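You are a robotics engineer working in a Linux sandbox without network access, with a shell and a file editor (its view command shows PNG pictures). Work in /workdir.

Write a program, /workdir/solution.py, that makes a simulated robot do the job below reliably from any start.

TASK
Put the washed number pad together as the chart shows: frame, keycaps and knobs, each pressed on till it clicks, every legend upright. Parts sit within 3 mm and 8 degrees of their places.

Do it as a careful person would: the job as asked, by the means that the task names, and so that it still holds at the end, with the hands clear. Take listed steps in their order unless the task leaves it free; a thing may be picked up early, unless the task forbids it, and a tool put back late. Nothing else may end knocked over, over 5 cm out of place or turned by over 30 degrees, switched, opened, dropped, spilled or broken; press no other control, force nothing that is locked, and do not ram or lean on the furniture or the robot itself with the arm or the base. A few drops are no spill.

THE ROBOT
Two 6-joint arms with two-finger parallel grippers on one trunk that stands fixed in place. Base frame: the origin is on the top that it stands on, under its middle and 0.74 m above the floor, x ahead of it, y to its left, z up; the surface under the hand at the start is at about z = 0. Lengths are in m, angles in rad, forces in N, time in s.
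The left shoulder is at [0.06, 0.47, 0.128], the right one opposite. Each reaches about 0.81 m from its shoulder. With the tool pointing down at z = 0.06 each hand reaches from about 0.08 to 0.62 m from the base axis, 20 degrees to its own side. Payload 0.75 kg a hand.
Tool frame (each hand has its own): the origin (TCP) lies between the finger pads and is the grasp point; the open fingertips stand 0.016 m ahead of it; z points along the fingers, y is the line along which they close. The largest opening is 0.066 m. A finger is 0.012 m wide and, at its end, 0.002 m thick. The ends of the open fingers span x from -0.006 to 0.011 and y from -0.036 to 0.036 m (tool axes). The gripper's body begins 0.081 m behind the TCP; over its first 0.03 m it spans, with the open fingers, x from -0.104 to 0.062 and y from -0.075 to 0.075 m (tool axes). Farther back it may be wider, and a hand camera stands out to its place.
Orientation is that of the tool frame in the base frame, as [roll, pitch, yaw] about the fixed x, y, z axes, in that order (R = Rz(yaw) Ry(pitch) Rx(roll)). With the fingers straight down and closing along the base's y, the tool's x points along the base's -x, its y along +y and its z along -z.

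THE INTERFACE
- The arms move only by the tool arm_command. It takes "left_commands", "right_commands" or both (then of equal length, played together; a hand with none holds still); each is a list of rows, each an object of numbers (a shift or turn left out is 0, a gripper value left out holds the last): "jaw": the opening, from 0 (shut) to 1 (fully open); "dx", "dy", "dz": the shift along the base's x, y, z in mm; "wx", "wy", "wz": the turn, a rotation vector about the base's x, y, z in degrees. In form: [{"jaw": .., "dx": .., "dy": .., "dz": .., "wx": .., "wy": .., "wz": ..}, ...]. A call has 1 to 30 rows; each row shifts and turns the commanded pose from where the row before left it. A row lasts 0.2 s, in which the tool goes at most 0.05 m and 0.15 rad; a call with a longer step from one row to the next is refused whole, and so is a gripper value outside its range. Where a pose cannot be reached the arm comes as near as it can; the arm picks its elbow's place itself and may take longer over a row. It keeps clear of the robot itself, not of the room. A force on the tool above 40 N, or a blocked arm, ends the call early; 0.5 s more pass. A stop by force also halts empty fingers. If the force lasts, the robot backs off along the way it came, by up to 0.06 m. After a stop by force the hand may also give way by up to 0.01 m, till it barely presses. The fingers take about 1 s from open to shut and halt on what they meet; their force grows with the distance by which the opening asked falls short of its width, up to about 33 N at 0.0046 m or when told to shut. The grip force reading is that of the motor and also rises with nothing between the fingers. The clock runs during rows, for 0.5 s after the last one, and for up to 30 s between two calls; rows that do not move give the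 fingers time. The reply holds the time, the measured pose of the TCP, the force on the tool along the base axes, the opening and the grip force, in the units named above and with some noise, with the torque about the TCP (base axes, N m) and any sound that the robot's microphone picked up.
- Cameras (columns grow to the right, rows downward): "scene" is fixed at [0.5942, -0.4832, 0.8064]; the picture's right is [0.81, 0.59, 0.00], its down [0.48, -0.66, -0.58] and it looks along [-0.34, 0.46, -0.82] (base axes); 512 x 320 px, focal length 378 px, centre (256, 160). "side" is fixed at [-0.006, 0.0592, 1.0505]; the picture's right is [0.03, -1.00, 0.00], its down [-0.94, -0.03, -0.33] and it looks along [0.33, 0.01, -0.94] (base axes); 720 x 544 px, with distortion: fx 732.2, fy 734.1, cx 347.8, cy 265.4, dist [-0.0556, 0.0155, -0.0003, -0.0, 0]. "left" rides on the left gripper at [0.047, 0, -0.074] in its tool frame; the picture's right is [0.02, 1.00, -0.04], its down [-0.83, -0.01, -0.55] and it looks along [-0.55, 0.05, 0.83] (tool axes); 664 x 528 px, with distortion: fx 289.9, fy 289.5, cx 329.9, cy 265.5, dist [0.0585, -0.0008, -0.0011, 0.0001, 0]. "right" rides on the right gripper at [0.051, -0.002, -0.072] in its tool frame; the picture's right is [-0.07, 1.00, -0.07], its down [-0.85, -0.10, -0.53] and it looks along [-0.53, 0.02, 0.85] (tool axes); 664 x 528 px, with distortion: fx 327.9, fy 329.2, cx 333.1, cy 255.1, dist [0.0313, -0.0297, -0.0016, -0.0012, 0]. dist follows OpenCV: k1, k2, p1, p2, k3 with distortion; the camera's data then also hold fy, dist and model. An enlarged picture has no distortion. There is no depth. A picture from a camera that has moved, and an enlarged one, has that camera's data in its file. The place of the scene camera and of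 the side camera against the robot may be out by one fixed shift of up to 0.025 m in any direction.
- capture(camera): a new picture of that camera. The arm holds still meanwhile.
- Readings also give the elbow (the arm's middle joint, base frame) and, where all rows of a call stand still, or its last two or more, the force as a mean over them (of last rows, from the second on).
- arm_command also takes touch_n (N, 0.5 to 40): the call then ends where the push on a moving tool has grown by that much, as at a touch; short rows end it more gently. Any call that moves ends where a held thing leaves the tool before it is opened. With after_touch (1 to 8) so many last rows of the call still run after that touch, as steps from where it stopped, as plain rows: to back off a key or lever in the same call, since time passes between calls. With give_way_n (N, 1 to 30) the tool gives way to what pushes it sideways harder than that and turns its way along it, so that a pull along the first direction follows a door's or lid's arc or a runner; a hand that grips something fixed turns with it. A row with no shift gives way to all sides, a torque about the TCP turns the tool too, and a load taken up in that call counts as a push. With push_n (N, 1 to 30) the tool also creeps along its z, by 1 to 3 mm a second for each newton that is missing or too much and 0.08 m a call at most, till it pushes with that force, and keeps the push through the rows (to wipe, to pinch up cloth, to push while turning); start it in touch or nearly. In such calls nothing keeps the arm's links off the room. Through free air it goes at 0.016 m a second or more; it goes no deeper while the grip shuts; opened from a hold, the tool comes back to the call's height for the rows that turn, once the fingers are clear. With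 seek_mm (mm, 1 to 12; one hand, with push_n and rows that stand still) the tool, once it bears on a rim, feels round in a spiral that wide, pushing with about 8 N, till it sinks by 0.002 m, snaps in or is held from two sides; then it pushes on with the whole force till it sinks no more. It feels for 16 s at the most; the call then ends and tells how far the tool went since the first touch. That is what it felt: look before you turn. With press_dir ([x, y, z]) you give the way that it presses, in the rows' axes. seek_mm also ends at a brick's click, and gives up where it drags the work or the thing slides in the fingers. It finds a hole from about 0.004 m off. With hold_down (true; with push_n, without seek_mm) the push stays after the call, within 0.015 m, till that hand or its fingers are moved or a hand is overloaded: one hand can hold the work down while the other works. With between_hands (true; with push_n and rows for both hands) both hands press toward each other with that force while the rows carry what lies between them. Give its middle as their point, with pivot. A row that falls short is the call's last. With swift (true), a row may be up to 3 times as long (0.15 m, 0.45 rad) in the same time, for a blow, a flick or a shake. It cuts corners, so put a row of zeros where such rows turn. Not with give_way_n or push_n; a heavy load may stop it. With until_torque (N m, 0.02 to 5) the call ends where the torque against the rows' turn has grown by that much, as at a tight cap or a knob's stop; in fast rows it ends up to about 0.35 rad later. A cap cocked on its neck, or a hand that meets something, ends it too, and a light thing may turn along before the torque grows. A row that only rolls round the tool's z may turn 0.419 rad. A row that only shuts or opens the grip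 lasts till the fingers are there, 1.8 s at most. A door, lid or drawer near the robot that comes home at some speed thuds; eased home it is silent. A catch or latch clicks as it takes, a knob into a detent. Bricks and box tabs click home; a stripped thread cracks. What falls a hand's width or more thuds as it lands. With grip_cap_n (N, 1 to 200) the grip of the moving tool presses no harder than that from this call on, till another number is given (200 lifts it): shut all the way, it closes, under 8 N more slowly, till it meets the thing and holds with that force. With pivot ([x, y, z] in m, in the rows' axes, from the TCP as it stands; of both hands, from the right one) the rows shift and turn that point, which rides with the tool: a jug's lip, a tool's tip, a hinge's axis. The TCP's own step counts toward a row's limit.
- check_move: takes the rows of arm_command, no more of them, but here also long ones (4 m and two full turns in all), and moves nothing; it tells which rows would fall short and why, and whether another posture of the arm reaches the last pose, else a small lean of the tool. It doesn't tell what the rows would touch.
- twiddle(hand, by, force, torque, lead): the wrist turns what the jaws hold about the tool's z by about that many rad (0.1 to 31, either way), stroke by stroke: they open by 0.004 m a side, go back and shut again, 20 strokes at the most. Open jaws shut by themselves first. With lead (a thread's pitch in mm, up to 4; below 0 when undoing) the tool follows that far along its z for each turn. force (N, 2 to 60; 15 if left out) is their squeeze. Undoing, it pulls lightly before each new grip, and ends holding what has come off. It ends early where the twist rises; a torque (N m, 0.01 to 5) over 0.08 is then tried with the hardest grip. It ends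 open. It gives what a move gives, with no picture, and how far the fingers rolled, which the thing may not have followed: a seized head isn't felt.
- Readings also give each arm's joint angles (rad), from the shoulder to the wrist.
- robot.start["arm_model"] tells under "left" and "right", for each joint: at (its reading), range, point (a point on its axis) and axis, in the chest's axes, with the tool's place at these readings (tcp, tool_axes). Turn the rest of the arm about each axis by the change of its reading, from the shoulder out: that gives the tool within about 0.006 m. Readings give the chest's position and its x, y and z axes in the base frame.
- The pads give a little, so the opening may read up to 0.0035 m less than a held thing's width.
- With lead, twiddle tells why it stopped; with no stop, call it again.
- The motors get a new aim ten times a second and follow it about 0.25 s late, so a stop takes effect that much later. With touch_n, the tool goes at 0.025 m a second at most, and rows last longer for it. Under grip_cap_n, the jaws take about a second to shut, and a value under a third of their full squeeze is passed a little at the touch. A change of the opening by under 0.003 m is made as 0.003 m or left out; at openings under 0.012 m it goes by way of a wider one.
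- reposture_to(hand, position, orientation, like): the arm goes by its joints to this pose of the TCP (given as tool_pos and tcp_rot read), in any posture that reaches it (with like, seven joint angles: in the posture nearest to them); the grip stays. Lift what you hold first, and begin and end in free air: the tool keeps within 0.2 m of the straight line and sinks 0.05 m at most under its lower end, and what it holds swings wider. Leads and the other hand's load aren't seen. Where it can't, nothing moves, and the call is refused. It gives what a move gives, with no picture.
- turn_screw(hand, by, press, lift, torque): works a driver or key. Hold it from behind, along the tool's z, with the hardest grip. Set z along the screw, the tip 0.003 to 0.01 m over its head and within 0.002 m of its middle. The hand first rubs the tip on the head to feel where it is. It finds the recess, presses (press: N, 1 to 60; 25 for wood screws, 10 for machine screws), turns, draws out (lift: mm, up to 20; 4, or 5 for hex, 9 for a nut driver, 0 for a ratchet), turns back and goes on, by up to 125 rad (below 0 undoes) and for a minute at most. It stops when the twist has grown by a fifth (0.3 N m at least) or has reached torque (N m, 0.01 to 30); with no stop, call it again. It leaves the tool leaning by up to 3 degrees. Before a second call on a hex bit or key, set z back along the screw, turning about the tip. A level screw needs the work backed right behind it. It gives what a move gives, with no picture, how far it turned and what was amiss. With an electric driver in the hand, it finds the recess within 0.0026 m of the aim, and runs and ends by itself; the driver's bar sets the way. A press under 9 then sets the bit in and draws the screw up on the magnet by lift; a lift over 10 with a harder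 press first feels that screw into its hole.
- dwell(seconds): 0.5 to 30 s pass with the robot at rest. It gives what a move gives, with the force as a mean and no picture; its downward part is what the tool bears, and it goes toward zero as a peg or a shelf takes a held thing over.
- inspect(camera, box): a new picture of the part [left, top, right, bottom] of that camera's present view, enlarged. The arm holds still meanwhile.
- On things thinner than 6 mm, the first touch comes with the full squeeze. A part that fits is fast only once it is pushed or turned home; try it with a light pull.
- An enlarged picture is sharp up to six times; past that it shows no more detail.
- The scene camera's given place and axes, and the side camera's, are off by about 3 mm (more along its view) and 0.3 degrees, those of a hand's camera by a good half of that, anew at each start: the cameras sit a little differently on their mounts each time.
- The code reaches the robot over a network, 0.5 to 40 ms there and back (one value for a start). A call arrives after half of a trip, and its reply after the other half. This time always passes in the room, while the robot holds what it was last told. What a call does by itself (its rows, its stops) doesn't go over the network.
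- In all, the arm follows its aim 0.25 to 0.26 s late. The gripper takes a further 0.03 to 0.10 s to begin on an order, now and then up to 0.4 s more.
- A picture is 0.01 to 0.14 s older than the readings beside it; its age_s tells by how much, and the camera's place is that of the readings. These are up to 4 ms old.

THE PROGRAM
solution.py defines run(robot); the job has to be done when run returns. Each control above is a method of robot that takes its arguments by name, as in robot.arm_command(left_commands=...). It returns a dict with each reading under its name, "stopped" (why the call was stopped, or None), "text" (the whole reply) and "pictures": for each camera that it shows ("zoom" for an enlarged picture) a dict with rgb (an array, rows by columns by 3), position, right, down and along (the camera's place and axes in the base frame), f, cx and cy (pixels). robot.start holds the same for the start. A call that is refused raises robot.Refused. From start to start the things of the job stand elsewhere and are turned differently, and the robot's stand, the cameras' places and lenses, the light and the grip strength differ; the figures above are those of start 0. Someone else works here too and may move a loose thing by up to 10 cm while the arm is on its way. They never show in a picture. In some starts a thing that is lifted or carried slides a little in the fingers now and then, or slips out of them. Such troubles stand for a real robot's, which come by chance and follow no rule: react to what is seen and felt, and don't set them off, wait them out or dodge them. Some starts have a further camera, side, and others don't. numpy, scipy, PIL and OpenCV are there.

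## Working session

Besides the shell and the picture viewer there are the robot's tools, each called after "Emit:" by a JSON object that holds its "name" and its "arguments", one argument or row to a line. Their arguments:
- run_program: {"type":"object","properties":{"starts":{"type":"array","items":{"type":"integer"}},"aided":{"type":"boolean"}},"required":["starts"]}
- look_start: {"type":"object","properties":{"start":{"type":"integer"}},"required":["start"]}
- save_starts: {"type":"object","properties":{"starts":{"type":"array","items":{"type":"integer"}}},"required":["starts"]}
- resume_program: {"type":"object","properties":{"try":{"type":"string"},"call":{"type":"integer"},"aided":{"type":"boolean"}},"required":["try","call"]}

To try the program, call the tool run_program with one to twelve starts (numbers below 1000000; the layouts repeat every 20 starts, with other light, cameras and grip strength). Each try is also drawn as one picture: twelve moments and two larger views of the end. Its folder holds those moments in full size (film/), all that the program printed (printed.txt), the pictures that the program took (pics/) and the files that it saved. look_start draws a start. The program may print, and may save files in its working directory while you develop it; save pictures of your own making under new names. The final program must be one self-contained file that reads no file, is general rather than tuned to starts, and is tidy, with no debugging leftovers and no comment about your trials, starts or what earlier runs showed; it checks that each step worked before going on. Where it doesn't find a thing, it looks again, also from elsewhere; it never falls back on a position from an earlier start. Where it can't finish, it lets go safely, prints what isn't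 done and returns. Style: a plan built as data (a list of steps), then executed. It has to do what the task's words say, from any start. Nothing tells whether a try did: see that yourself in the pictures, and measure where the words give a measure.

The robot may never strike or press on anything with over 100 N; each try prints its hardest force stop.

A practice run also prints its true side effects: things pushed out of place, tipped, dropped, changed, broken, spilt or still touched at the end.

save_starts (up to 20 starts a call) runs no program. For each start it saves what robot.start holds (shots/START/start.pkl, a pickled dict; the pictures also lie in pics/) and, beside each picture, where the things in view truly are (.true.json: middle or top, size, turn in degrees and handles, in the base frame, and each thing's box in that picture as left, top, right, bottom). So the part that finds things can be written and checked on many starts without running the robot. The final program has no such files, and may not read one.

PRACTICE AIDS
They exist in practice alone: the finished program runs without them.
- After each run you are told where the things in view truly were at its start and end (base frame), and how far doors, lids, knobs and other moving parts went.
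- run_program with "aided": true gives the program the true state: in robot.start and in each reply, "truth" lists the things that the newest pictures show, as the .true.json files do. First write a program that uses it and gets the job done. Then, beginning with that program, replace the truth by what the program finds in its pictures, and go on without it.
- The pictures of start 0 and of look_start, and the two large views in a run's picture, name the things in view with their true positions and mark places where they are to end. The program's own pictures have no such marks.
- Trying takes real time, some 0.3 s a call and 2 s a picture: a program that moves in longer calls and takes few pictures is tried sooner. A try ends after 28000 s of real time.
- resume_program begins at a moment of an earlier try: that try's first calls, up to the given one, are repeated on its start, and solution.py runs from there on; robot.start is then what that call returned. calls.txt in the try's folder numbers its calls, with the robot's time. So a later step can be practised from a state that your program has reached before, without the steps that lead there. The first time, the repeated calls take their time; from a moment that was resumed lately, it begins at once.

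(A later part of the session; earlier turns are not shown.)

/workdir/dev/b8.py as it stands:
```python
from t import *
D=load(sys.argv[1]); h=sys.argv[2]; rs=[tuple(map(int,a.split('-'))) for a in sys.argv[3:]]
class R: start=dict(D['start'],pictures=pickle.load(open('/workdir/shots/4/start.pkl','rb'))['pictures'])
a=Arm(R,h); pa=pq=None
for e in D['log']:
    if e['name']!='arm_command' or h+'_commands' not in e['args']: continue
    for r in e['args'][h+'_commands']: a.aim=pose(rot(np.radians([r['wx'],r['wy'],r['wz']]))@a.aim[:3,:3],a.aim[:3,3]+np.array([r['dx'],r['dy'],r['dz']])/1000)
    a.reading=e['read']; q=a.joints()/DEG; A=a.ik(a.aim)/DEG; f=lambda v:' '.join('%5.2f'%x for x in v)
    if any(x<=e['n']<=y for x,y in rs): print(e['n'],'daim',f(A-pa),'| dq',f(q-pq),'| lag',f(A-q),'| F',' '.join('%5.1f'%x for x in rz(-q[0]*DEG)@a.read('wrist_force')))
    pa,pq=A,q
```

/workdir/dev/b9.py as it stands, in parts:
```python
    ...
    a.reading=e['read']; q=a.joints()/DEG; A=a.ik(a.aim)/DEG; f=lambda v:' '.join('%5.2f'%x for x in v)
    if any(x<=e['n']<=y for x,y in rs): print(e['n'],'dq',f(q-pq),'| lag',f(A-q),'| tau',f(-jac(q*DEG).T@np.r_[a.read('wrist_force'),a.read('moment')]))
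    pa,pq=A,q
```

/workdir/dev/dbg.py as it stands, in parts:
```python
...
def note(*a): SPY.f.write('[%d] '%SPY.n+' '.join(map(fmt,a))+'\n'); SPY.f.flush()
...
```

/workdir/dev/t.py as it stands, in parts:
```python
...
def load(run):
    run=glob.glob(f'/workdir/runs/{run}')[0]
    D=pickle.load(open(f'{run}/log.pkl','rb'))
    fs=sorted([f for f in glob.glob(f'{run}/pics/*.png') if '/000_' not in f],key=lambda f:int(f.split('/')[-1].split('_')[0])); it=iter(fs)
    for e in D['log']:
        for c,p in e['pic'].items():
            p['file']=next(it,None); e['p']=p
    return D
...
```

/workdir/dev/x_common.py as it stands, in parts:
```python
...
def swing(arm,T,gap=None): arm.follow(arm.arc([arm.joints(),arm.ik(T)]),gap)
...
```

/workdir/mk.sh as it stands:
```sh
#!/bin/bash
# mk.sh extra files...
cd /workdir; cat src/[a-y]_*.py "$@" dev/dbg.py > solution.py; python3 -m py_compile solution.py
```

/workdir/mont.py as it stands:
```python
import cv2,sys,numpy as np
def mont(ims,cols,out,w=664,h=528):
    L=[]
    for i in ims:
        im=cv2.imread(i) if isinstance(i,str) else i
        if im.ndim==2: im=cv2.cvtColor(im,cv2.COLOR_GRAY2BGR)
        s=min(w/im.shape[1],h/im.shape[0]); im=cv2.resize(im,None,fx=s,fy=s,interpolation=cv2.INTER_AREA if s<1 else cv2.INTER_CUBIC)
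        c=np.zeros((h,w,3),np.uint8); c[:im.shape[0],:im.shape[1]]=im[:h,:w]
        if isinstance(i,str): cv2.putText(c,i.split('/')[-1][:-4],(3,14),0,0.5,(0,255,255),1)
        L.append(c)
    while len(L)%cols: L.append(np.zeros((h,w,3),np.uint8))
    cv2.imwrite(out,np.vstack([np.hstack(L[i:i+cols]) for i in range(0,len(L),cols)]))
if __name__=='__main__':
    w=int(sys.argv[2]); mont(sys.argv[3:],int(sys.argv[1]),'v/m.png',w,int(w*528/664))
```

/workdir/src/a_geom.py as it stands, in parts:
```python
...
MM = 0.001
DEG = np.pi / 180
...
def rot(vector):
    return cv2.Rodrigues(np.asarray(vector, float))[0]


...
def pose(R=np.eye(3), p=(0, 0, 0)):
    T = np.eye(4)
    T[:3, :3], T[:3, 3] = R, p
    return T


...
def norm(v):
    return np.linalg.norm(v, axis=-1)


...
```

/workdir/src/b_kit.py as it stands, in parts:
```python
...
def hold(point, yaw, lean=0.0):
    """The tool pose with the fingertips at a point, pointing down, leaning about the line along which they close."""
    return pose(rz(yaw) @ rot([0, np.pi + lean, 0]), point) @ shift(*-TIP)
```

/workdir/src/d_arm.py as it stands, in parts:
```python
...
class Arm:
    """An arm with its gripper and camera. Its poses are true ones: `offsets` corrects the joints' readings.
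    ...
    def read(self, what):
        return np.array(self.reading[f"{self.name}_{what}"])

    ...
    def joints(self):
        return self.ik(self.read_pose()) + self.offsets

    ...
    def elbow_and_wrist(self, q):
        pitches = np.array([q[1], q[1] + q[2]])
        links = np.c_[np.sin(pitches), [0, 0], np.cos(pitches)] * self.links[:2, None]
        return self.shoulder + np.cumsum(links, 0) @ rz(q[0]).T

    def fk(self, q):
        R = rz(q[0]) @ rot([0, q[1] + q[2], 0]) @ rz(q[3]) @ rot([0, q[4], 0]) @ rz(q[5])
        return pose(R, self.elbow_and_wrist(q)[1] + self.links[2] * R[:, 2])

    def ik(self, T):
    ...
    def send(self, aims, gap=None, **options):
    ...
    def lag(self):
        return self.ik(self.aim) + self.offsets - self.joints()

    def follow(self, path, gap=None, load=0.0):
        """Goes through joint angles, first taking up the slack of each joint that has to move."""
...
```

```bash
cd /workdir/dev; grep -v "settle\|check_move" ../runs/008_start5/notes.txt | head; python3 b8.py 008_start5 left 160-205
```

```text
[138] [2.9 13.6 5.2 2.2 3.3 2.8]
[279] [4.0 10.8 9.1 1.9 5.7 4.0]
[423] [4.2 12.8 6.5 2.2 3.1 4.4]
[706] real 222.11 cpu 6.13
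160 daim -0.07  0.20  0.37  0.01 -0.57 -0.09 | dq -0.00  0.16  0.03 -0.05 -0.14  0.02 | lag -1.08  0.60  0.96  1.85 -2.95 -1.89 | F  -8.0   0.1   2.0
161 daim -0.05 -0.07  0.75  0.01 -0.67 -0.07 | dq -0.06 -0.03  0.34  0.01 -0.68 -0.06 | lag -1.07  0.55  1.37  1.85 -2.94 -1.90 | F   4.9  -0.2   6.0
162 daim  0.07  0.33 -0.24 -0.00 -0.10  0.06 | dq  0.00  0.13 -0.05 -0.00 -0.08  0.00 | lag -1.00  0.76  1.18  1.85 -2.96 -1.84 | F  -0.6   0.6   4.3
163 daim  0.25  0.47 -0.60 -0.01  0.13  0.26 | dq  0.05  0.44  0.08  0.04 -0.11  0.04 | lag -0.80  0.79  0.49  1.80 -2.72 -1.61 | F  -9.8  -0.9   1.3
164 daim  7.47 -4.44 -3.93  0.26  6.86 -85.20 | dq  6.91 -3.29 -2.77  1.55  4.33 -85.90 | lag -0.23 -0.35 -0.67  0.51 -0.19 -0.91 | F   6.4  -0.4  -3.2
165 daim  0.75  4.50  2.07 -1.66 -2.98  1.62 | dq  0.70  2.04  2.00 -1.54 -2.80  1.24 | lag -0.19  2.10 -0.59  0.39 -0.38 -0.53 | F   3.3  -1.1   4.9
166 daim  0.10  0.67 -0.42  0.00 -0.25  0.10 | dq  0.13  0.65  0.02 -0.02 -0.13  0.08 | lag -0.21  2.12 -1.02  0.41 -0.50 -0.51 | F  -8.5  -0.6   2.3
167 daim -0.32 -0.19  0.42 -0.00 -0.23 -0.32 | dq -0.12  0.02  0.01  0.16 -0.35 -0.18 | lag -0.42  1.91 -0.61  0.25 -0.38 -0.65 | F   2.8   0.6   4.5
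168 daim  0.28 -0.02 -0.54  0.00  0.56  0.28 | dq  0.00  0.00  0.00  0.00  0.00  0.00 | lag -0.14  1.88 -1.14  0.25  0.17 -0.38 | F  -7.5  -0.5  -0.1
169 daim  0.02 -0.16 -0.08 -0.00  0.24  0.02 | dq  0.09 -0.01 -0.05 -0.16  0.38  0.15 | lag -0.21  1.73 -1.17  0.41  0.04 -0.51 | F -11.5  -0.1  -1.6
170 daim -0.00  0.05  0.51  0.00 -0.56 -0.01 | dq -0.04 -0.02  0.03  0.07 -0.11 -0.07 | lag -0.18  1.80 -0.69  0.34 -0.41 -0.44 | F  -3.7  -0.1   2.8
171 daim  0.02  0.12  0.00  0.00 -0.12  0.02 | dq  0.06  0.04 -0.06 -0.00  0.02  0.06 | lag -0.22  1.88 -0.63  0.34 -0.56 -0.49 | F  -4.6  -0.6   2.5
172 daim -0.24  0.07  0.01 -0.00 -0.08 -0.24 | dq  0.02  0.11  0.10 -0.00 -0.21  0.02 | lag -0.47  1.84 -0.71  0.34 -0.43 -0.74 | F  -7.8  -0.4   1.8
173 daim -0.05 -0.10 -0.79 -0.00  0.89 -0.05 | dq -0.07 -0.00 -0.42  0.00  0.42 -0.07 | lag -0.46  1.74 -1.08  0.33  0.04 -0.72 | F -14.0   0.8  -1.9
174 daim -0.00  0.11  0.86  0.00 -0.97 -0.01 | dq -0.05  0.06 -0.03  0.09 -0.46 -0.02 | lag -0.41  1.78 -0.19  0.25 -0.47 -0.71 | F   2.0   0.2   5.0
175 daim  0.23 -0.20  0.88  0.00 -0.69  0.22 | dq  0.08  0.02  0.81 -0.19 -0.67  0.16 | lag -0.27  1.57 -0.12  0.44 -0.49 -0.65 | F   3.5   0.4   5.0
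176 daim  0.02  0.60 -0.80 -0.00  0.20  0.02 | dq -0.05  0.37  0.11  0.14 -0.04 -0.11 | lag -0.21  1.80 -1.02  0.30 -0.25 -0.52 | F  -8.1  -0.8   1.3
177 daim -0.01  0.26 -0.54 -0.00  0.28 -0.01 | dq  0.06  0.13 -0.16 -0.11 -0.03  0.11 | lag -0.28  1.93 -1.40  0.41  0.07 -0.64 | F -14.0   0.1  -1.8
178 daim  0.27 -3.39 -4.72  0.19  6.77 67.95 | dq  0.88 -0.08 -6.53 -1.13  8.58 68.74 | lag -0.88 -1.38  0.40  1.73 -1.74 -1.42 | F  -0.1  -0.6  -8.0
179 daim -0.81 -0.46  6.28  1.37 -7.85 -1.02 | dq -0.68 -0.68  5.55  1.43 -7.14 -0.59 | lag -1.01 -1.16  1.13  1.67 -2.45 -1.85 | F  15.7   0.2   0.0
180 daim  0.33 -0.03  0.75 -0.01 -0.73  0.31 | dq  0.05 -0.01  0.64 -0.07 -0.72  0.08 | lag -0.73 -1.18  1.24  1.73 -2.46 -1.62 | F  16.2  -0.6  -1.3
181 daim  0.04 -0.10  0.19 -0.00 -0.09  0.04 | dq  0.04  0.03  0.34 -0.00 -0.38  0.04 | lag -0.73 -1.31  1.08  1.73 -2.17 -1.62 | F  12.3  -1.2  -2.9
182 daim -0.28 -0.27  0.05  0.01  0.23 -0.28 | dq -0.01 -0.31  0.06  0.05  0.01 -0.03 | lag -1.01 -1.27  1.07  1.69 -1.96 -1.87 | F  12.9   1.4  -3.9
183 daim  0.01  0.50  0.47  0.02 -0.98 -0.03 | dq -0.08  0.02  0.32  0.00 -0.34 -0.08 | lag -0.92 -0.79  1.22  1.71 -2.59 -1.82 | F  13.4   0.6   0.6
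184 daim  0.25  0.50  0.54  0.00 -1.05  0.22 | dq  0.01  0.02  0.73 -0.08 -1.26  0.04 | lag -0.68 -0.30  1.03  1.79 -2.38 -1.64 | F  11.7   0.2   1.1
185 daim  0.09  0.22  0.18  0.00 -0.40  0.07 | dq  0.17  0.01  0.16  0.01 -0.25  0.17 | lag -0.76 -0.09  1.05  1.78 -2.53 -1.73 | F  10.6  -1.3   1.4
186 daim -0.35  0.38  0.40  0.03 -0.77 -0.39 | dq -0.09  0.01  0.61  0.07 -0.94 -0.12 | lag -1.03  0.28  0.84  1.75 -2.37 -2.00 | F   9.7   1.2   2.8
187 daim  2.77 -2.47 -6.88 -0.40  9.64 -53.75 | dq  2.30 -1.57 -5.42  0.21  7.59 -54.25 | lag -0.55 -0.62 -0.62  1.14 -0.32 -1.49 | F  -1.1  -1.0  -7.2
188 daim -0.38  3.70  3.12 -0.24 -4.24  0.32 | dq -0.17  1.52  2.38 -0.17 -3.78  0.11 | lag -0.76  1.55  0.11  1.08 -0.77 -1.28 | F   1.7  -0.1   5.3
189 daim -0.04 -0.05  1.25  0.01 -1.21 -0.07 | dq -0.03  0.08  1.26  0.08 -1.19 -0.00 | lag -0.77  1.43  0.11  1.01 -0.79 -1.35 | F   2.8   0.6   5.9
190 daim -0.04 -0.14 -0.48 -0.01  0.62 -0.03 | dq  0.01 -0.01  0.04 -0.04  0.08  0.03 | lag -0.83  1.30 -0.41  1.05 -0.25 -1.41 | F  -2.4   0.4   0.3
191 daim -0.05  0.10 -0.13 -0.00  0.04 -0.05 | dq -0.11 -0.01 -0.05  0.00  0.06 -0.11 | lag -0.77  1.41 -0.50  1.04 -0.27 -1.34 | F  -1.8   0.6   1.1
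192 daim  0.33  0.07 -0.13 -0.00  0.05  0.33 | dq  0.11 -0.02  0.05 -0.00 -0.03  0.11 | lag -0.54  1.51 -0.68  1.04 -0.19 -1.12 | F  -4.0  -0.8  -0.1
193 daim -0.28  0.11 -0.20 -0.00  0.09 -0.27 | dq  0.03 -0.00  0.00 -0.00 -0.00  0.03 | lag -0.85  1.62 -0.89  1.04 -0.10 -1.42 | F -10.7   0.4  -1.3
194 daim -0.07  0.12 -0.26 -0.00  0.15 -0.07 | dq -0.02  0.00 -0.09 -0.02  0.14 -0.01 | lag -0.90  1.73 -1.06  1.06 -0.09 -1.47 | F -13.6   0.8  -1.3
195 daim -0.04  0.13 -0.20 -0.00  0.07 -0.04 | dq -0.12  0.06 -0.16  0.02  0.04 -0.13 | lag -0.82  1.80 -1.10  1.04 -0.06 -1.38 | F -13.7   0.5  -1.8
196 daim  0.33 -0.44  0.68  0.00 -0.25  0.32 | dq  0.01  0.02 -0.02 -0.00  0.01  0.01 | lag -0.50  1.34 -0.39  1.04 -0.32 -1.07 | F   0.8  -1.0   2.4
197 daim  0.06  0.77 -0.28  0.00 -0.49  0.05 | dq  0.13  0.19 -0.02 -0.00 -0.17  0.13 | lag -0.57  1.93 -0.65  1.05 -0.64 -1.16 | F  -3.9   0.3   4.2
198 daim -0.32  0.41 -0.44 -0.00  0.03 -0.32 | dq -0.12  0.50  0.01 -0.01 -0.14 -0.12 | lag -0.78  1.84 -1.10  1.06 -0.46 -1.36 | F -11.4   0.8   0.9
199 daim  0.27 -0.90  1.20  0.00 -0.31  0.27 | dq  0.00 -0.03  0.47  0.00 -0.44 -0.00 | lag -0.50  0.97 -0.36  1.06 -0.34 -1.09 | F   7.4   0.1   3.3
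200 daim  0.06  0.35  0.29  0.01 -0.65  0.04 | dq  0.07  0.03  0.23 -0.06 -0.46  0.09 | lag -0.52  1.30 -0.30  1.12 -0.52 -1.14 | F   6.2  -0.7   5.3
201 daim -1.48 -3.55 -5.09 -0.22  7.71 64.77 | dq -1.00 -0.80 -6.00 -0.50  9.16 64.65 | lag -0.99 -1.45  0.61  1.40 -1.98 -1.02 | F   0.9   0.1  -7.4
202 daim -0.42  2.29  5.63  0.81 -7.62 -0.41 | dq -0.50  0.11  4.74  0.51 -6.63  0.16 | lag -0.92  0.73  1.50  1.70 -2.97 -1.59 | F   1.8   0.2   5.0
203 daim  0.14  0.62 -1.17 -0.01  0.55  0.16 | dq  0.05  0.69 -0.35 -0.04  0.11  0.06 | lag -0.83  0.66  0.68  1.73 -2.52 -1.49 | F -14.6  -0.6  -1.2
204 daim -0.13 -0.10  1.18  0.02 -1.07 -0.17 | dq -0.04  0.04  0.30 -0.00 -0.50 -0.04 | lag -0.92  0.51  1.56  1.75 -3.10 -1.62 | F   4.2   0.1   4.9
205 daim  0.02  0.43 -0.31  0.00 -0.12  0.01 | dq  0.01  0.21  0.06  0.05 -0.14 -0.01 | lag -0.91  0.73  1.20  1.71 -3.08 -1.59 | F  -5.5  -0.4   2.9
```

View /workdir/runs/008_start4/film.png

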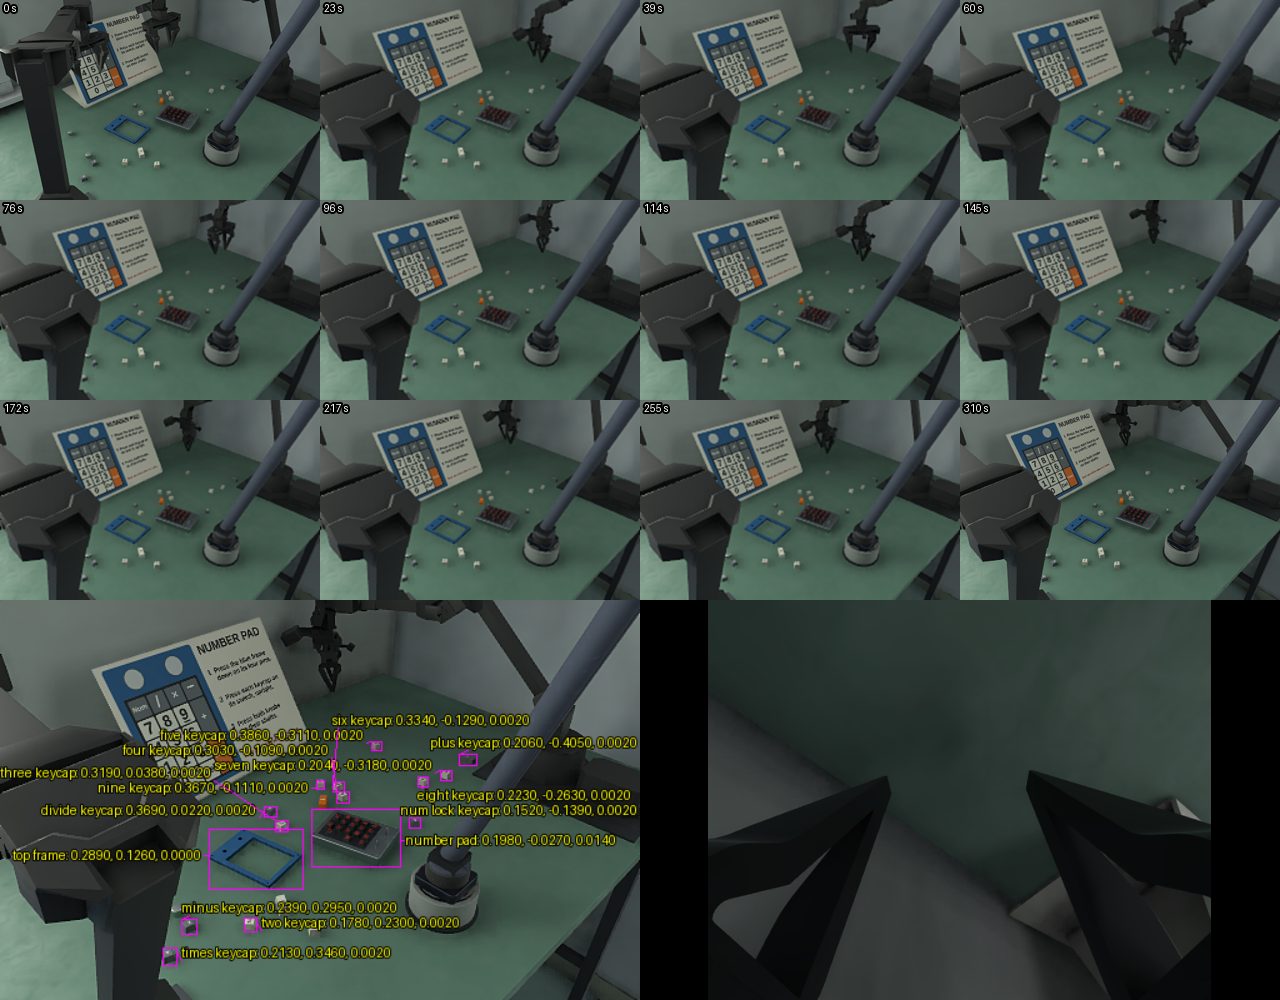

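```bash
cd /workdir/dev; cat > b10.py <<'E'
from t import *
for run,h in (('008_start5','left'),('008_start4','right')):
    D=load(run)
    class R: start=dict(D['start'],pictures=pickle.load(open('/workdir/shots/4/start.pkl','rb'))['pictures'])
    a=Arm(R,h); seqs=[]; sg=np.array([-1,1,1,-1,1,-1]) if h=='left' else 1
    for e in D['log']:
        if e['name']!='arm_command' or h+'_commands' not in e['args']: continue
        rows=e['args'][h+'_commands']
        for r in rows: a.aim=pose(rot(np.radians([r['wx'],r['wy'],r['wz']]))@a.aim[:3,:3],a.aim[:3,3]+np.array([r['dx'],r['dy'],r['dz']])/1000)
        a.reading=e['read']; q=a.read('joint angles')[[0,1,3,4,5,6]]*sg/DEG; A=a.ik(a.aim)/DEG
        if len(rows)>2: seqs.append([])
        seqs[-1].append((q,A,len(rows),norm((a.aim[:3,3]-a.shoulder)[:2])))
    for r in (.25,.42,.55):
        S=[s for s in seqs if len(s)>4 and abs(s[0][3]-r)<.04]
        for j in (0,1,2,4):
            X=[];y=[];E=[]
            for i,s in enumerate(S):
                for (q0,A0,_,_),(q,A,n,_) in zip(s,s[1:]):
                    d=(q-q0)[j]
                    if abs(d)>.08: X.append(np.r_[np.sign(d),(A-A0)[j],d,np.eye(len(S))[i]]); y.append((A-q)[j]); E.append(n)
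            X=np.array(X);y=np.array(y);E=np.array(E); x=np.linalg.lstsq(X,y,rcond=None)[0]; e=X@x-y
            print(run,r,j,len(y),int((X[:,0]<0).sum()),'half %.2f daim %.2f dq %.2f'%tuple(x[:3]),'res %.3f %.3f'%(e[E==1].std(),e[E==2].std()))
E
python3 b10.py
```

```text
008_start5 0.25 0 48 22 half 0.15 daim 0.26 dq -0.49 res 0.066 0.000
008_start5 0.25 1 48 0 half 12.42 daim 0.50 dq -0.27 res 0.115 0.000
008_start5 0.25 2 64 26 half 0.23 daim 0.28 dq -0.14 res 0.141 0.046
008_start5 0.25 4 81 57 half 0.14 daim 0.32 dq -0.17 res 0.086 0.044
008_start5 0.42 0 30 14 half 0.14 daim 0.37 dq -0.60 res 0.049 0.021
008_start5 0.42 1 39 2 half 9.99 daim 0.39 dq -0.09 res 0.076 nan
008_start5 0.42 2 58 20 half 0.23 daim 0.27 dq 0.05 res 0.158 0.053
008_start5 0.42 4 83 62 half 0.13 daim 0.32 dq -0.17 res 0.138 0.097
008_start5 0.55 0 37 19 half 0.09 daim 0.24 dq -0.07 res 0.066 0.027
008_start5 0.55 1 27 5 half -0.02 daim 0.45 dq -0.07 res 0.138 0.000
008_start5 0.55 2 100 38 half 0.34 daim 0.27 dq -0.24 res 0.248 0.227
008_start5 0.55 4 97 59 half 0.17 daim 0.25 dq -0.22 res 0.135 0.123
008_start4 0.25 0 48 24 half 0.08 daim 0.14 dq -0.06 res 0.063 0.016
008_start4 0.25 1 54 0 half 11.74 daim 0.33 dq -0.03 res 0.084 0.036
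008_start4 0.25 2 74 35 half 0.24 daim 0.31 dq -0.22 res 0.150 0.105
008_start4 0.25 4 94 55 half 0.23 daim 0.18 dq -0.17 res 0.103 0.042
008_start4 0.42 0 41 21 half 0.11 daim 0.24 dq -0.22 res 0.050 0.000
008_start4 0.42 1 45 1 half 0.10 daim 0.53 dq -0.29 res 0.079 nan
008_start4 0.42 2 65 26 half 0.19 daim 0.33 dq -0.22 res 0.156 0.192
008_start4 0.42 4 72 47 half 0.22 daim 0.22 dq -0.19 res 0.102 0.023
008_start4 0.55 0 10 6 half 0.11 daim -0.48 dq 0.74 res 0.038 nan
008_start4 0.55 1 15 4 half 0.09 daim 0.53 dq 0.05 res 0.343 nan
008_start4 0.55 2 30 12 half 0.15 daim 0.24 dq -0.16 res 0.224 nan
008_start4 0.55 4 31 18 half 0.20 daim 0.18 dq -0.14 res 0.104 nan
numpy/_core/_methods.py:222: RuntimeWarning: Degrees of freedom <= 0 for slice
  ret = _var(a, axis=axis, dtype=dtype, out=out, ddof=ddof,
numpy/_core/_methods.py:180: RuntimeWarning: invalid value encountered in divide
  arrmean = um.true_divide(arrmean, div, out=arrmean,
numpy/_core/_methods.py:214: RuntimeWarning: invalid value encountered in scalar divide
  ret = ret.dtype.type(ret / rcount)
```

```bash
cd /workdir; cat > dev/x3.py <<'E'
def run(robot):
    arms=[Arm(robot,h) for h in ('left','right')]; rng=np.random.default_rng(0); out=[]
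    for a in arms:
        T=hold([0.3,a.shoulder[1],0.22],0); swing(a,T)
        a.reading=robot.reposture_to(hand=a.name,position=T[:3,3].tolist(),orientation=Rotation.from_matrix(T[:3,:3]).as_euler('xyz').tolist(),like=a.read('joint angles').tolist())
        a.aim=T.copy(); note(a.lag()/DEG*10); a.send([a.aim]*2); note(a.lag()/DEG*10); a.low=-a.slack/2
        for yaw in (2.5,-2.5,0):
            swing(a,hold([0.3,a.shoulder[1],0.22],yaw)); a.follow([a.joints()+d*DEG for d in (1,2,2.5,2.8,3)]); note(yaw,a.lag()/DEG*10)
    def both(paths,tag):
        k={}
        for a,p in zip(arms,paths): k[a.name+'_commands'],a.aim=a.rows(p)
        r=robot.arm_command(**k)
        for a in arms: a.reading=r; out.append((tag,a.name,a.ik(a.aim),a.joints(),a.read('joint angles'),a.read('wrist_force')))
    for r in (.35,.52):
        for a in arms: swing(a,hold([.06+r,a.shoulder[1],0.07],0)); a.T0=a.aim.copy()
        for turn in (0,1):
          for mode in range(4):
            for a in arms: a.send([a.T0])
            for k in range(24):
                d=rng.normal(0,1,3)*[3,3,12]*MM; w=rng.normal(0,.6,3)*DEG*turn; P=[]
                for a in arms:
                    G=pose(rot(w)@a.T0[:3,:3],a.T0[:3,3]+d); qa=a.ik(G); lag=np.clip(qa-a.joints()-a.low-a.slack/2,-a.slack/2,a.slack/2)
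                    E=a.fk(qa-.6*lag); E1=pose(G[:3,:3],a.elbow_and_wrist(qa-.6*lag)[1]+a.links[2]*G[:3,2]); q0=a.ik(a.aim)
                    P.append([[G],[a.fk(q0+(qa-q0)*u) for u in (.5,.8,.95,1)],[E1,E1,G],[E,E,G,E,G]][mode])
                both(P,(r,turn,mode))
    pickle.dump(out,open('out.pkl','wb'))
E
bash mk.sh dev/x_common.py dev/x3.py; cat > dev/b11.py <<'E'
from t import *
res={}
for f in sorted(glob.glob('/workdir/runs/009_*/out.pkl')):
    O=pickle.load(open(f,'rb'))
    for tag in sorted({o[0] for o in O}):
        for h in ('left','right'):
            S=[o for o in O if o[0]==tag and o[1]==h]; sg=np.array([-1,1,1,-1,1,-1]) if h=='left' else 1
            A=np.array([o[2] for o in S])/DEG; q=np.array([o[4][[0,1,3,4,5,6]]*sg for o in S])/DEG; d=np.diff(q,axis=0); row=[]
            for j in (0,1,2,4):
                ok=abs(d[:,j])>.08; X=np.c_[np.ones(ok.sum()),np.sign(d[ok,j]),d[ok,j]]; y=(A-q)[1:][ok,j]; x=np.linalg.lstsq(X,y,rcond=None)[0]
                row+=[x[1],x[2],np.sqrt(((X@x-y)**2).sum()/(len(y)-3))]
            res.setdefault(tag,[]).append(row)
for k,v in res.items(): print(k,np.mean(v,0).round(2))
for r in (.35,.52): print(np.mean([res[(r,0,m)] for m in range(3)],0)[:,::3].round(2).T)
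E
```

```text
(no output)
```

Emit:
{"name": "run_program", "arguments": {
  "starts": [0,1,9],
  "aided": true
}}

```text
start 0: the program ran to its end; ended at 536 s after 440 calls; force stops 0; side effects: none; picture: runs/009_start0/film.png
truly, at the start (base frame, m): number pad middle [0.43, 0.009, 0.019], turned -7.0 degrees; top frame middle [0.482, 0.345, 0.004], turned -153.0 degrees; num lock keycap middle [0.47, -0.195, 0.006], turned -10.0 degrees; divide keycap middle [0.313, 0.26, 0.006], turned 16.0 degrees; times keycap middle [0.332, -0.15, 0.006], turned -154.0 degrees; minus keycap middle [0.211, -0.18, 0.006], turned 72.0 degrees; seven keycap middle [0.422, -0.269, 0.006], turned -101.0 degrees; eight keycap middle [0.274, -0.046, 0.006], turned 155.0 degrees; nine keycap middle [0.323, 0.206, 0.006], turned 76.0 degrees; plus keycap middle [0.432, -0.133, 0.006], turned -164.0 degrees; four keycap middle [0.135, 0.372, 0.006], turned -36.0 degrees; five keycap middle [0.426, -0.311, 0.006], turned 9.0 degrees; six keycap middle [0.099, -0.069, 0.006], turned 157.0 degrees; one keycap middle [0.16, -0.241, 0.006], turned -111.0 degrees; two keycap middle [0.273, 0.105, 0.006], turned -130.0 degrees; three keycap middle [0.316, 0.139, 0.006], turned 134.0 degrees
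truly, at the end (base frame, m): number pad middle [0.43, 0.009, 0.019], turned -7.0 degrees; top frame middle [0.482, 0.345, 0.004], turned -153.0 degrees; num lock keycap middle [0.47, -0.195, 0.006], turned -10.0 degrees; divide keycap middle [0.313, 0.26, 0.006], turned 16.0 degrees; times keycap middle [0.332, -0.15, 0.006], turned -154.0 degrees; minus keycap middle [0.211, -0.18, 0.006], turned 72.0 degrees; seven keycap middle [0.422, -0.269, 0.006], turned -101.0 degrees; eight keycap middle [0.274, -0.046, 0.006], turned 155.0 degrees; nine keycap middle [0.323, 0.206, 0.006], turned 76.0 degrees; plus keycap middle [0.432, -0.133, 0.006], turned -164.0 degrees; four keycap middle [0.135, 0.372, 0.006], turned -36.0 degrees; five keycap middle [0.426, -0.311, 0.006], turned 9.0 degrees; six keycap middle [0.099, -0.069, 0.006], turned 157.0 degrees; one keycap middle [0.16, -0.241, 0.006], turned -111.0 degrees; two keycap middle [0.273, 0.105, 0.006], turned -130.0 degrees; three keycap middle [0.316, 0.139, 0.006], turned 134.0 degrees

start 1: the program ran to its end; ended at 548 s after 440 calls; force stops 0; side effects: none; picture: runs/009_start1/film.png
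truly, at the start (base frame, m): number pad middle [0.367, -0.011, 0.015], turned -10.0 degrees; top frame middle [0.406, 0.401, 0.0], turned -14.0 degrees; num lock keycap middle [0.262, 0.049, 0.002], turned -66.0 degrees; divide keycap middle [0.274, -0.056, 0.002], turned 76.0 degrees; times keycap middle [0.318, 0.106, 0.002], turned -96.0 degrees; minus keycap middle [0.456, 0.149, 0.002], turned 149.0 degrees; seven keycap middle [0.212, -0.166, 0.002], turned -136.0 degrees; eight keycap middle [0.247, -0.151, 0.002], turned 178.0 degrees; nine keycap middle [0.198, 0.104, 0.002], turned -135.0 degrees; plus keycap middle [0.328, -0.203, 0.002], turned 13.0 degrees; four keycap middle [0.273, 0.092, 0.002], turned -35.0 degrees; five keycap middle [0.278, -0.206, 0.002], turned -163.0 degrees; six keycap middle [0.212, 0.046, 0.002], turned -37.0 degrees; one keycap middle [0.311, -0.114, 0.002], turned 87.0 degrees; two keycap middle [0.236, 0.333, 0.002], turned 63.0 degrees; three keycap middle [0.139, -0.177, 0.002], turned -66.0 degrees
truly, at the end (base frame, m): number pad middle [0.367, -0.011, 0.015], turned -10.0 degrees; top frame middle [0.406, 0.401, 0.0], turned -14.0 degrees; num lock keycap middle [0.262, 0.049, 0.002], turned -66.0 degrees; divide keycap middle [0.274, -0.056, 0.002], turned 76.0 degrees; times keycap middle [0.318, 0.106, 0.002], turned -96.0 degrees; minus keycap middle [0.456, 0.149, 0.002], turned 149.0 degrees; seven keycap middle [0.212, -0.166, 0.002], turned -136.0 degrees; eight keycap middle [0.247, -0.151, 0.002], turned 178.0 degrees; nine keycap middle [0.198, 0.104, 0.002], turned -135.0 degrees; plus keycap middle [0.328, -0.203, 0.002], turned 13.0 degrees; four keycap middle [0.273, 0.092, 0.002], turned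 -35.0 degrees; five keycap middle [0.278, -0.206, 0.002], turned -163.0 degrees; six keycap middle [0.212, 0.046, 0.002], turned -37.0 degrees; one keycap middle [0.311, -0.114, 0.002], turned 87.0 degrees; two keycap middle [0.236, 0.333, 0.002], turned 63.0 degrees; three keycap middle [0.139, -0.177, 0.002], turned -66.0 degrees

start 9: the program ran to its end; ended at 545 s after 440 calls; force stops 0; side effects: none; picture: runs/009_start9/film.png
truly, at the start (base frame, m): number pad middle [0.371, 0.005, 0.01], turned 108.0 degrees; top frame middle [0.432, 0.26, -0.005], turned 100.0 degrees; num lock keycap middle [0.37, 0.141, -0.003], turned -107.0 degrees; divide keycap middle [0.202, 0.321, -0.003], turned -126.0 degrees; times keycap middle [0.222, -0.052, -0.003], turned 4.0 degrees; minus keycap middle [0.325, 0.299, -0.003], turned 76.0 degrees; seven keycap middle [0.198, 0.148, -0.003], turned 122.0 degrees; eight keycap middle [0.505, -0.125, -0.003], turned -77.0 degrees; nine keycap middle [0.288, 0.151, -0.003], turned 48.0 degrees; plus keycap middle [0.236, -0.206, -0.003], turned -59.0 degrees; four keycap middle [0.207, -0.315, -0.003], turned 127.0 degrees; five keycap middle [0.396, -0.125, -0.003], turned 20.0 degrees; six keycap middle [0.479, -0.307, -0.003], turned 85.0 degrees; one keycap middle [0.395, -0.082, -0.003], turned -65.0 degrees; two keycap middle [0.504, 0.155, -0.003], turned 90.0 degrees; three keycap middle [0.444, 0.113, -0.003], turned 52.0 degrees
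truly, at the end (base frame, m): number pad middle [0.371, 0.005, 0.01], turned 108.0 degrees; top frame middle [0.432, 0.26, -0.005], turned 100.0 degrees; num lock keycap middle [0.37, 0.141, -0.003], turned -107.0 degrees; divide keycap middle [0.202, 0.321, -0.003], turned -126.0 degrees; times keycap middle [0.222, -0.052, -0.003], turned 4.0 degrees; minus keycap middle [0.325, 0.299, -0.003], turned 76.0 degrees; seven keycap middle [0.198, 0.148, -0.003], turned 122.0 degrees; eight keycap middle [0.505, -0.125, -0.003], turned -77.0 degrees; nine keycap middle [0.288, 0.151, -0.003], turned 48.0 degrees; plus keycap middle [0.236, -0.206, -0.003], turned -59.0 degrees; four keycap middle [0.207, -0.315, -0.003], turned 127.0 degrees; five keycap middle [0.396, -0.125, -0.003], turned 20.0 degrees; six keycap middle [0.479, -0.307, -0.003], turned 85.0 degrees; one keycap middle [0.395, -0.082, -0.003], turned -65.0 degrees; two keycap middle [0.504, 0.155, -0.003], turned 90.0 degrees; three keycap middle [0.444, 0.113, -0.003], turned 52.0 degrees
```

```bash
cd /workdir/dev; head -14 ../runs/009_start1/notes.txt | cut -c1-250; python3 b11.py
```

```text
[2] [-2.7 2.8 0.6 2.6 -1.7 -2.9]
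[3] [-2.7 2.8 0.4 2.6 -1.5 -2.9]
[5] 2.50 [1.8 -0.2 1.2 2.9 2.2 0.3]
[8] -2.50 [0.9 2.5 0.2 2.3 2.6 0.8]
[10] 0 [-0.9 -0.3 1.7 1.4 4.1 -2.6]
[12] [2.2 2.0 0.1 -2.6 -1.0 1.2]
[13] [1.7 1.9 -0.2 -2.1 -0.6 0.7]
[15] 2.50 [1.4 0.3 0.8 2.2 3.9 0.0]
[18] -2.50 [2.7 2.0 -2.2 2.5 3.2 3.8]
[20] 0 [0.4 1.4 -0.7 3.7 2.6 -0.6]
[440] real 249.64 cpu 2.28
(0.35, 0, 0) [0.16 0.05 0.14 0.09 0.85 0.51 0.44 0.05 0.27 0.22 0.05 0.19]
(0.35, 0, 1) [0.15 0.03 0.09 0.35 0.35 0.45 0.43 0.   0.16 0.22 0.   0.1 ]
(0.35, 0, 2) [ 0.18 -0.03  0.09  0.54  0.24  0.46  0.42 -0.    0.18  0.14  0.03  0.14]
(0.35, 0, 3) [ 0.08  0.02  0.11  0.8   0.12  0.32  0.32 -0.02  0.17  0.09 -0.01  0.15]
(0.35, 1, 0) [0.16 0.05 0.18 0.68 0.29 0.45 0.23 0.13 0.34 0.12 0.06 0.26]
(0.35, 1, 1) [0.12 0.06 0.11 0.59 0.37 0.33 0.29 0.07 0.18 0.08 0.05 0.16]
(0.35, 1, 2) [ 0.12  0.01  0.14  0.81  0.11  0.3   0.41 -0.    0.22  0.27 -0.02  0.22]
(0.35, 1, 3) [ 0.08  0.04  0.12  0.76  0.2   0.38  0.37 -0.01  0.18  0.11 -0.01  0.17]
(0.52, 0, 0) [0.09 0.18 0.12 0.45 0.67 0.49 0.39 0.03 0.44 0.26 0.02 0.23]
(0.52, 0, 1) [0.13 0.04 0.08 0.34 0.75 0.63 0.37 0.03 0.23 0.22 0.   0.14]
(0.52, 0, 2) [ 0.12  0.07  0.06 -0.06  1.87  0.51  0.35  0.04  0.32  0.05  0.06  0.21]
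(0.52, 0, 3) [ 0.08  0.05  0.1   0.28  1.    0.66  0.3  -0.01  0.37  0.13 -0.02  0.23]
(0.52, 1, 0) [0.16 0.01 0.13 0.09 0.69 0.86 0.44 0.03 0.48 0.3  0.01 0.34]
(0.52, 1, 1) [ 0.06  0.16  0.1  -0.11  1.91  0.74  0.27  0.05  0.34  0.06  0.04  0.26]
(0.52, 1, 2) [ 0.16 -0.06  0.1   0.52  0.62  0.59  0.41 -0.01  0.41  0.07  0.03  0.31]
(0.52, 1, 3) [ 0.11  0.03  0.1   0.57  0.48  0.63  0.32 -0.01  0.36  0.22 -0.04  0.27]
[[0.2  0.15 0.07 0.17 0.17 0.2 ]
 [0.4  0.4  0.26 0.26 0.02 0.64]
 [0.56 0.43 0.36 0.37 0.41 0.45]
 [0.21 0.26 0.11 0.19 0.18 0.2 ]]
[[ 0.16  0.15  0.09  0.06  0.09  0.14]
 [ 0.22  0.71 -0.05 -0.12  0.77 -0.07]
 [ 0.41  0.53  0.27  0.42  0.31  0.28]
 [ 0.17  0.22  0.18  0.17  0.21  0.11]]
```

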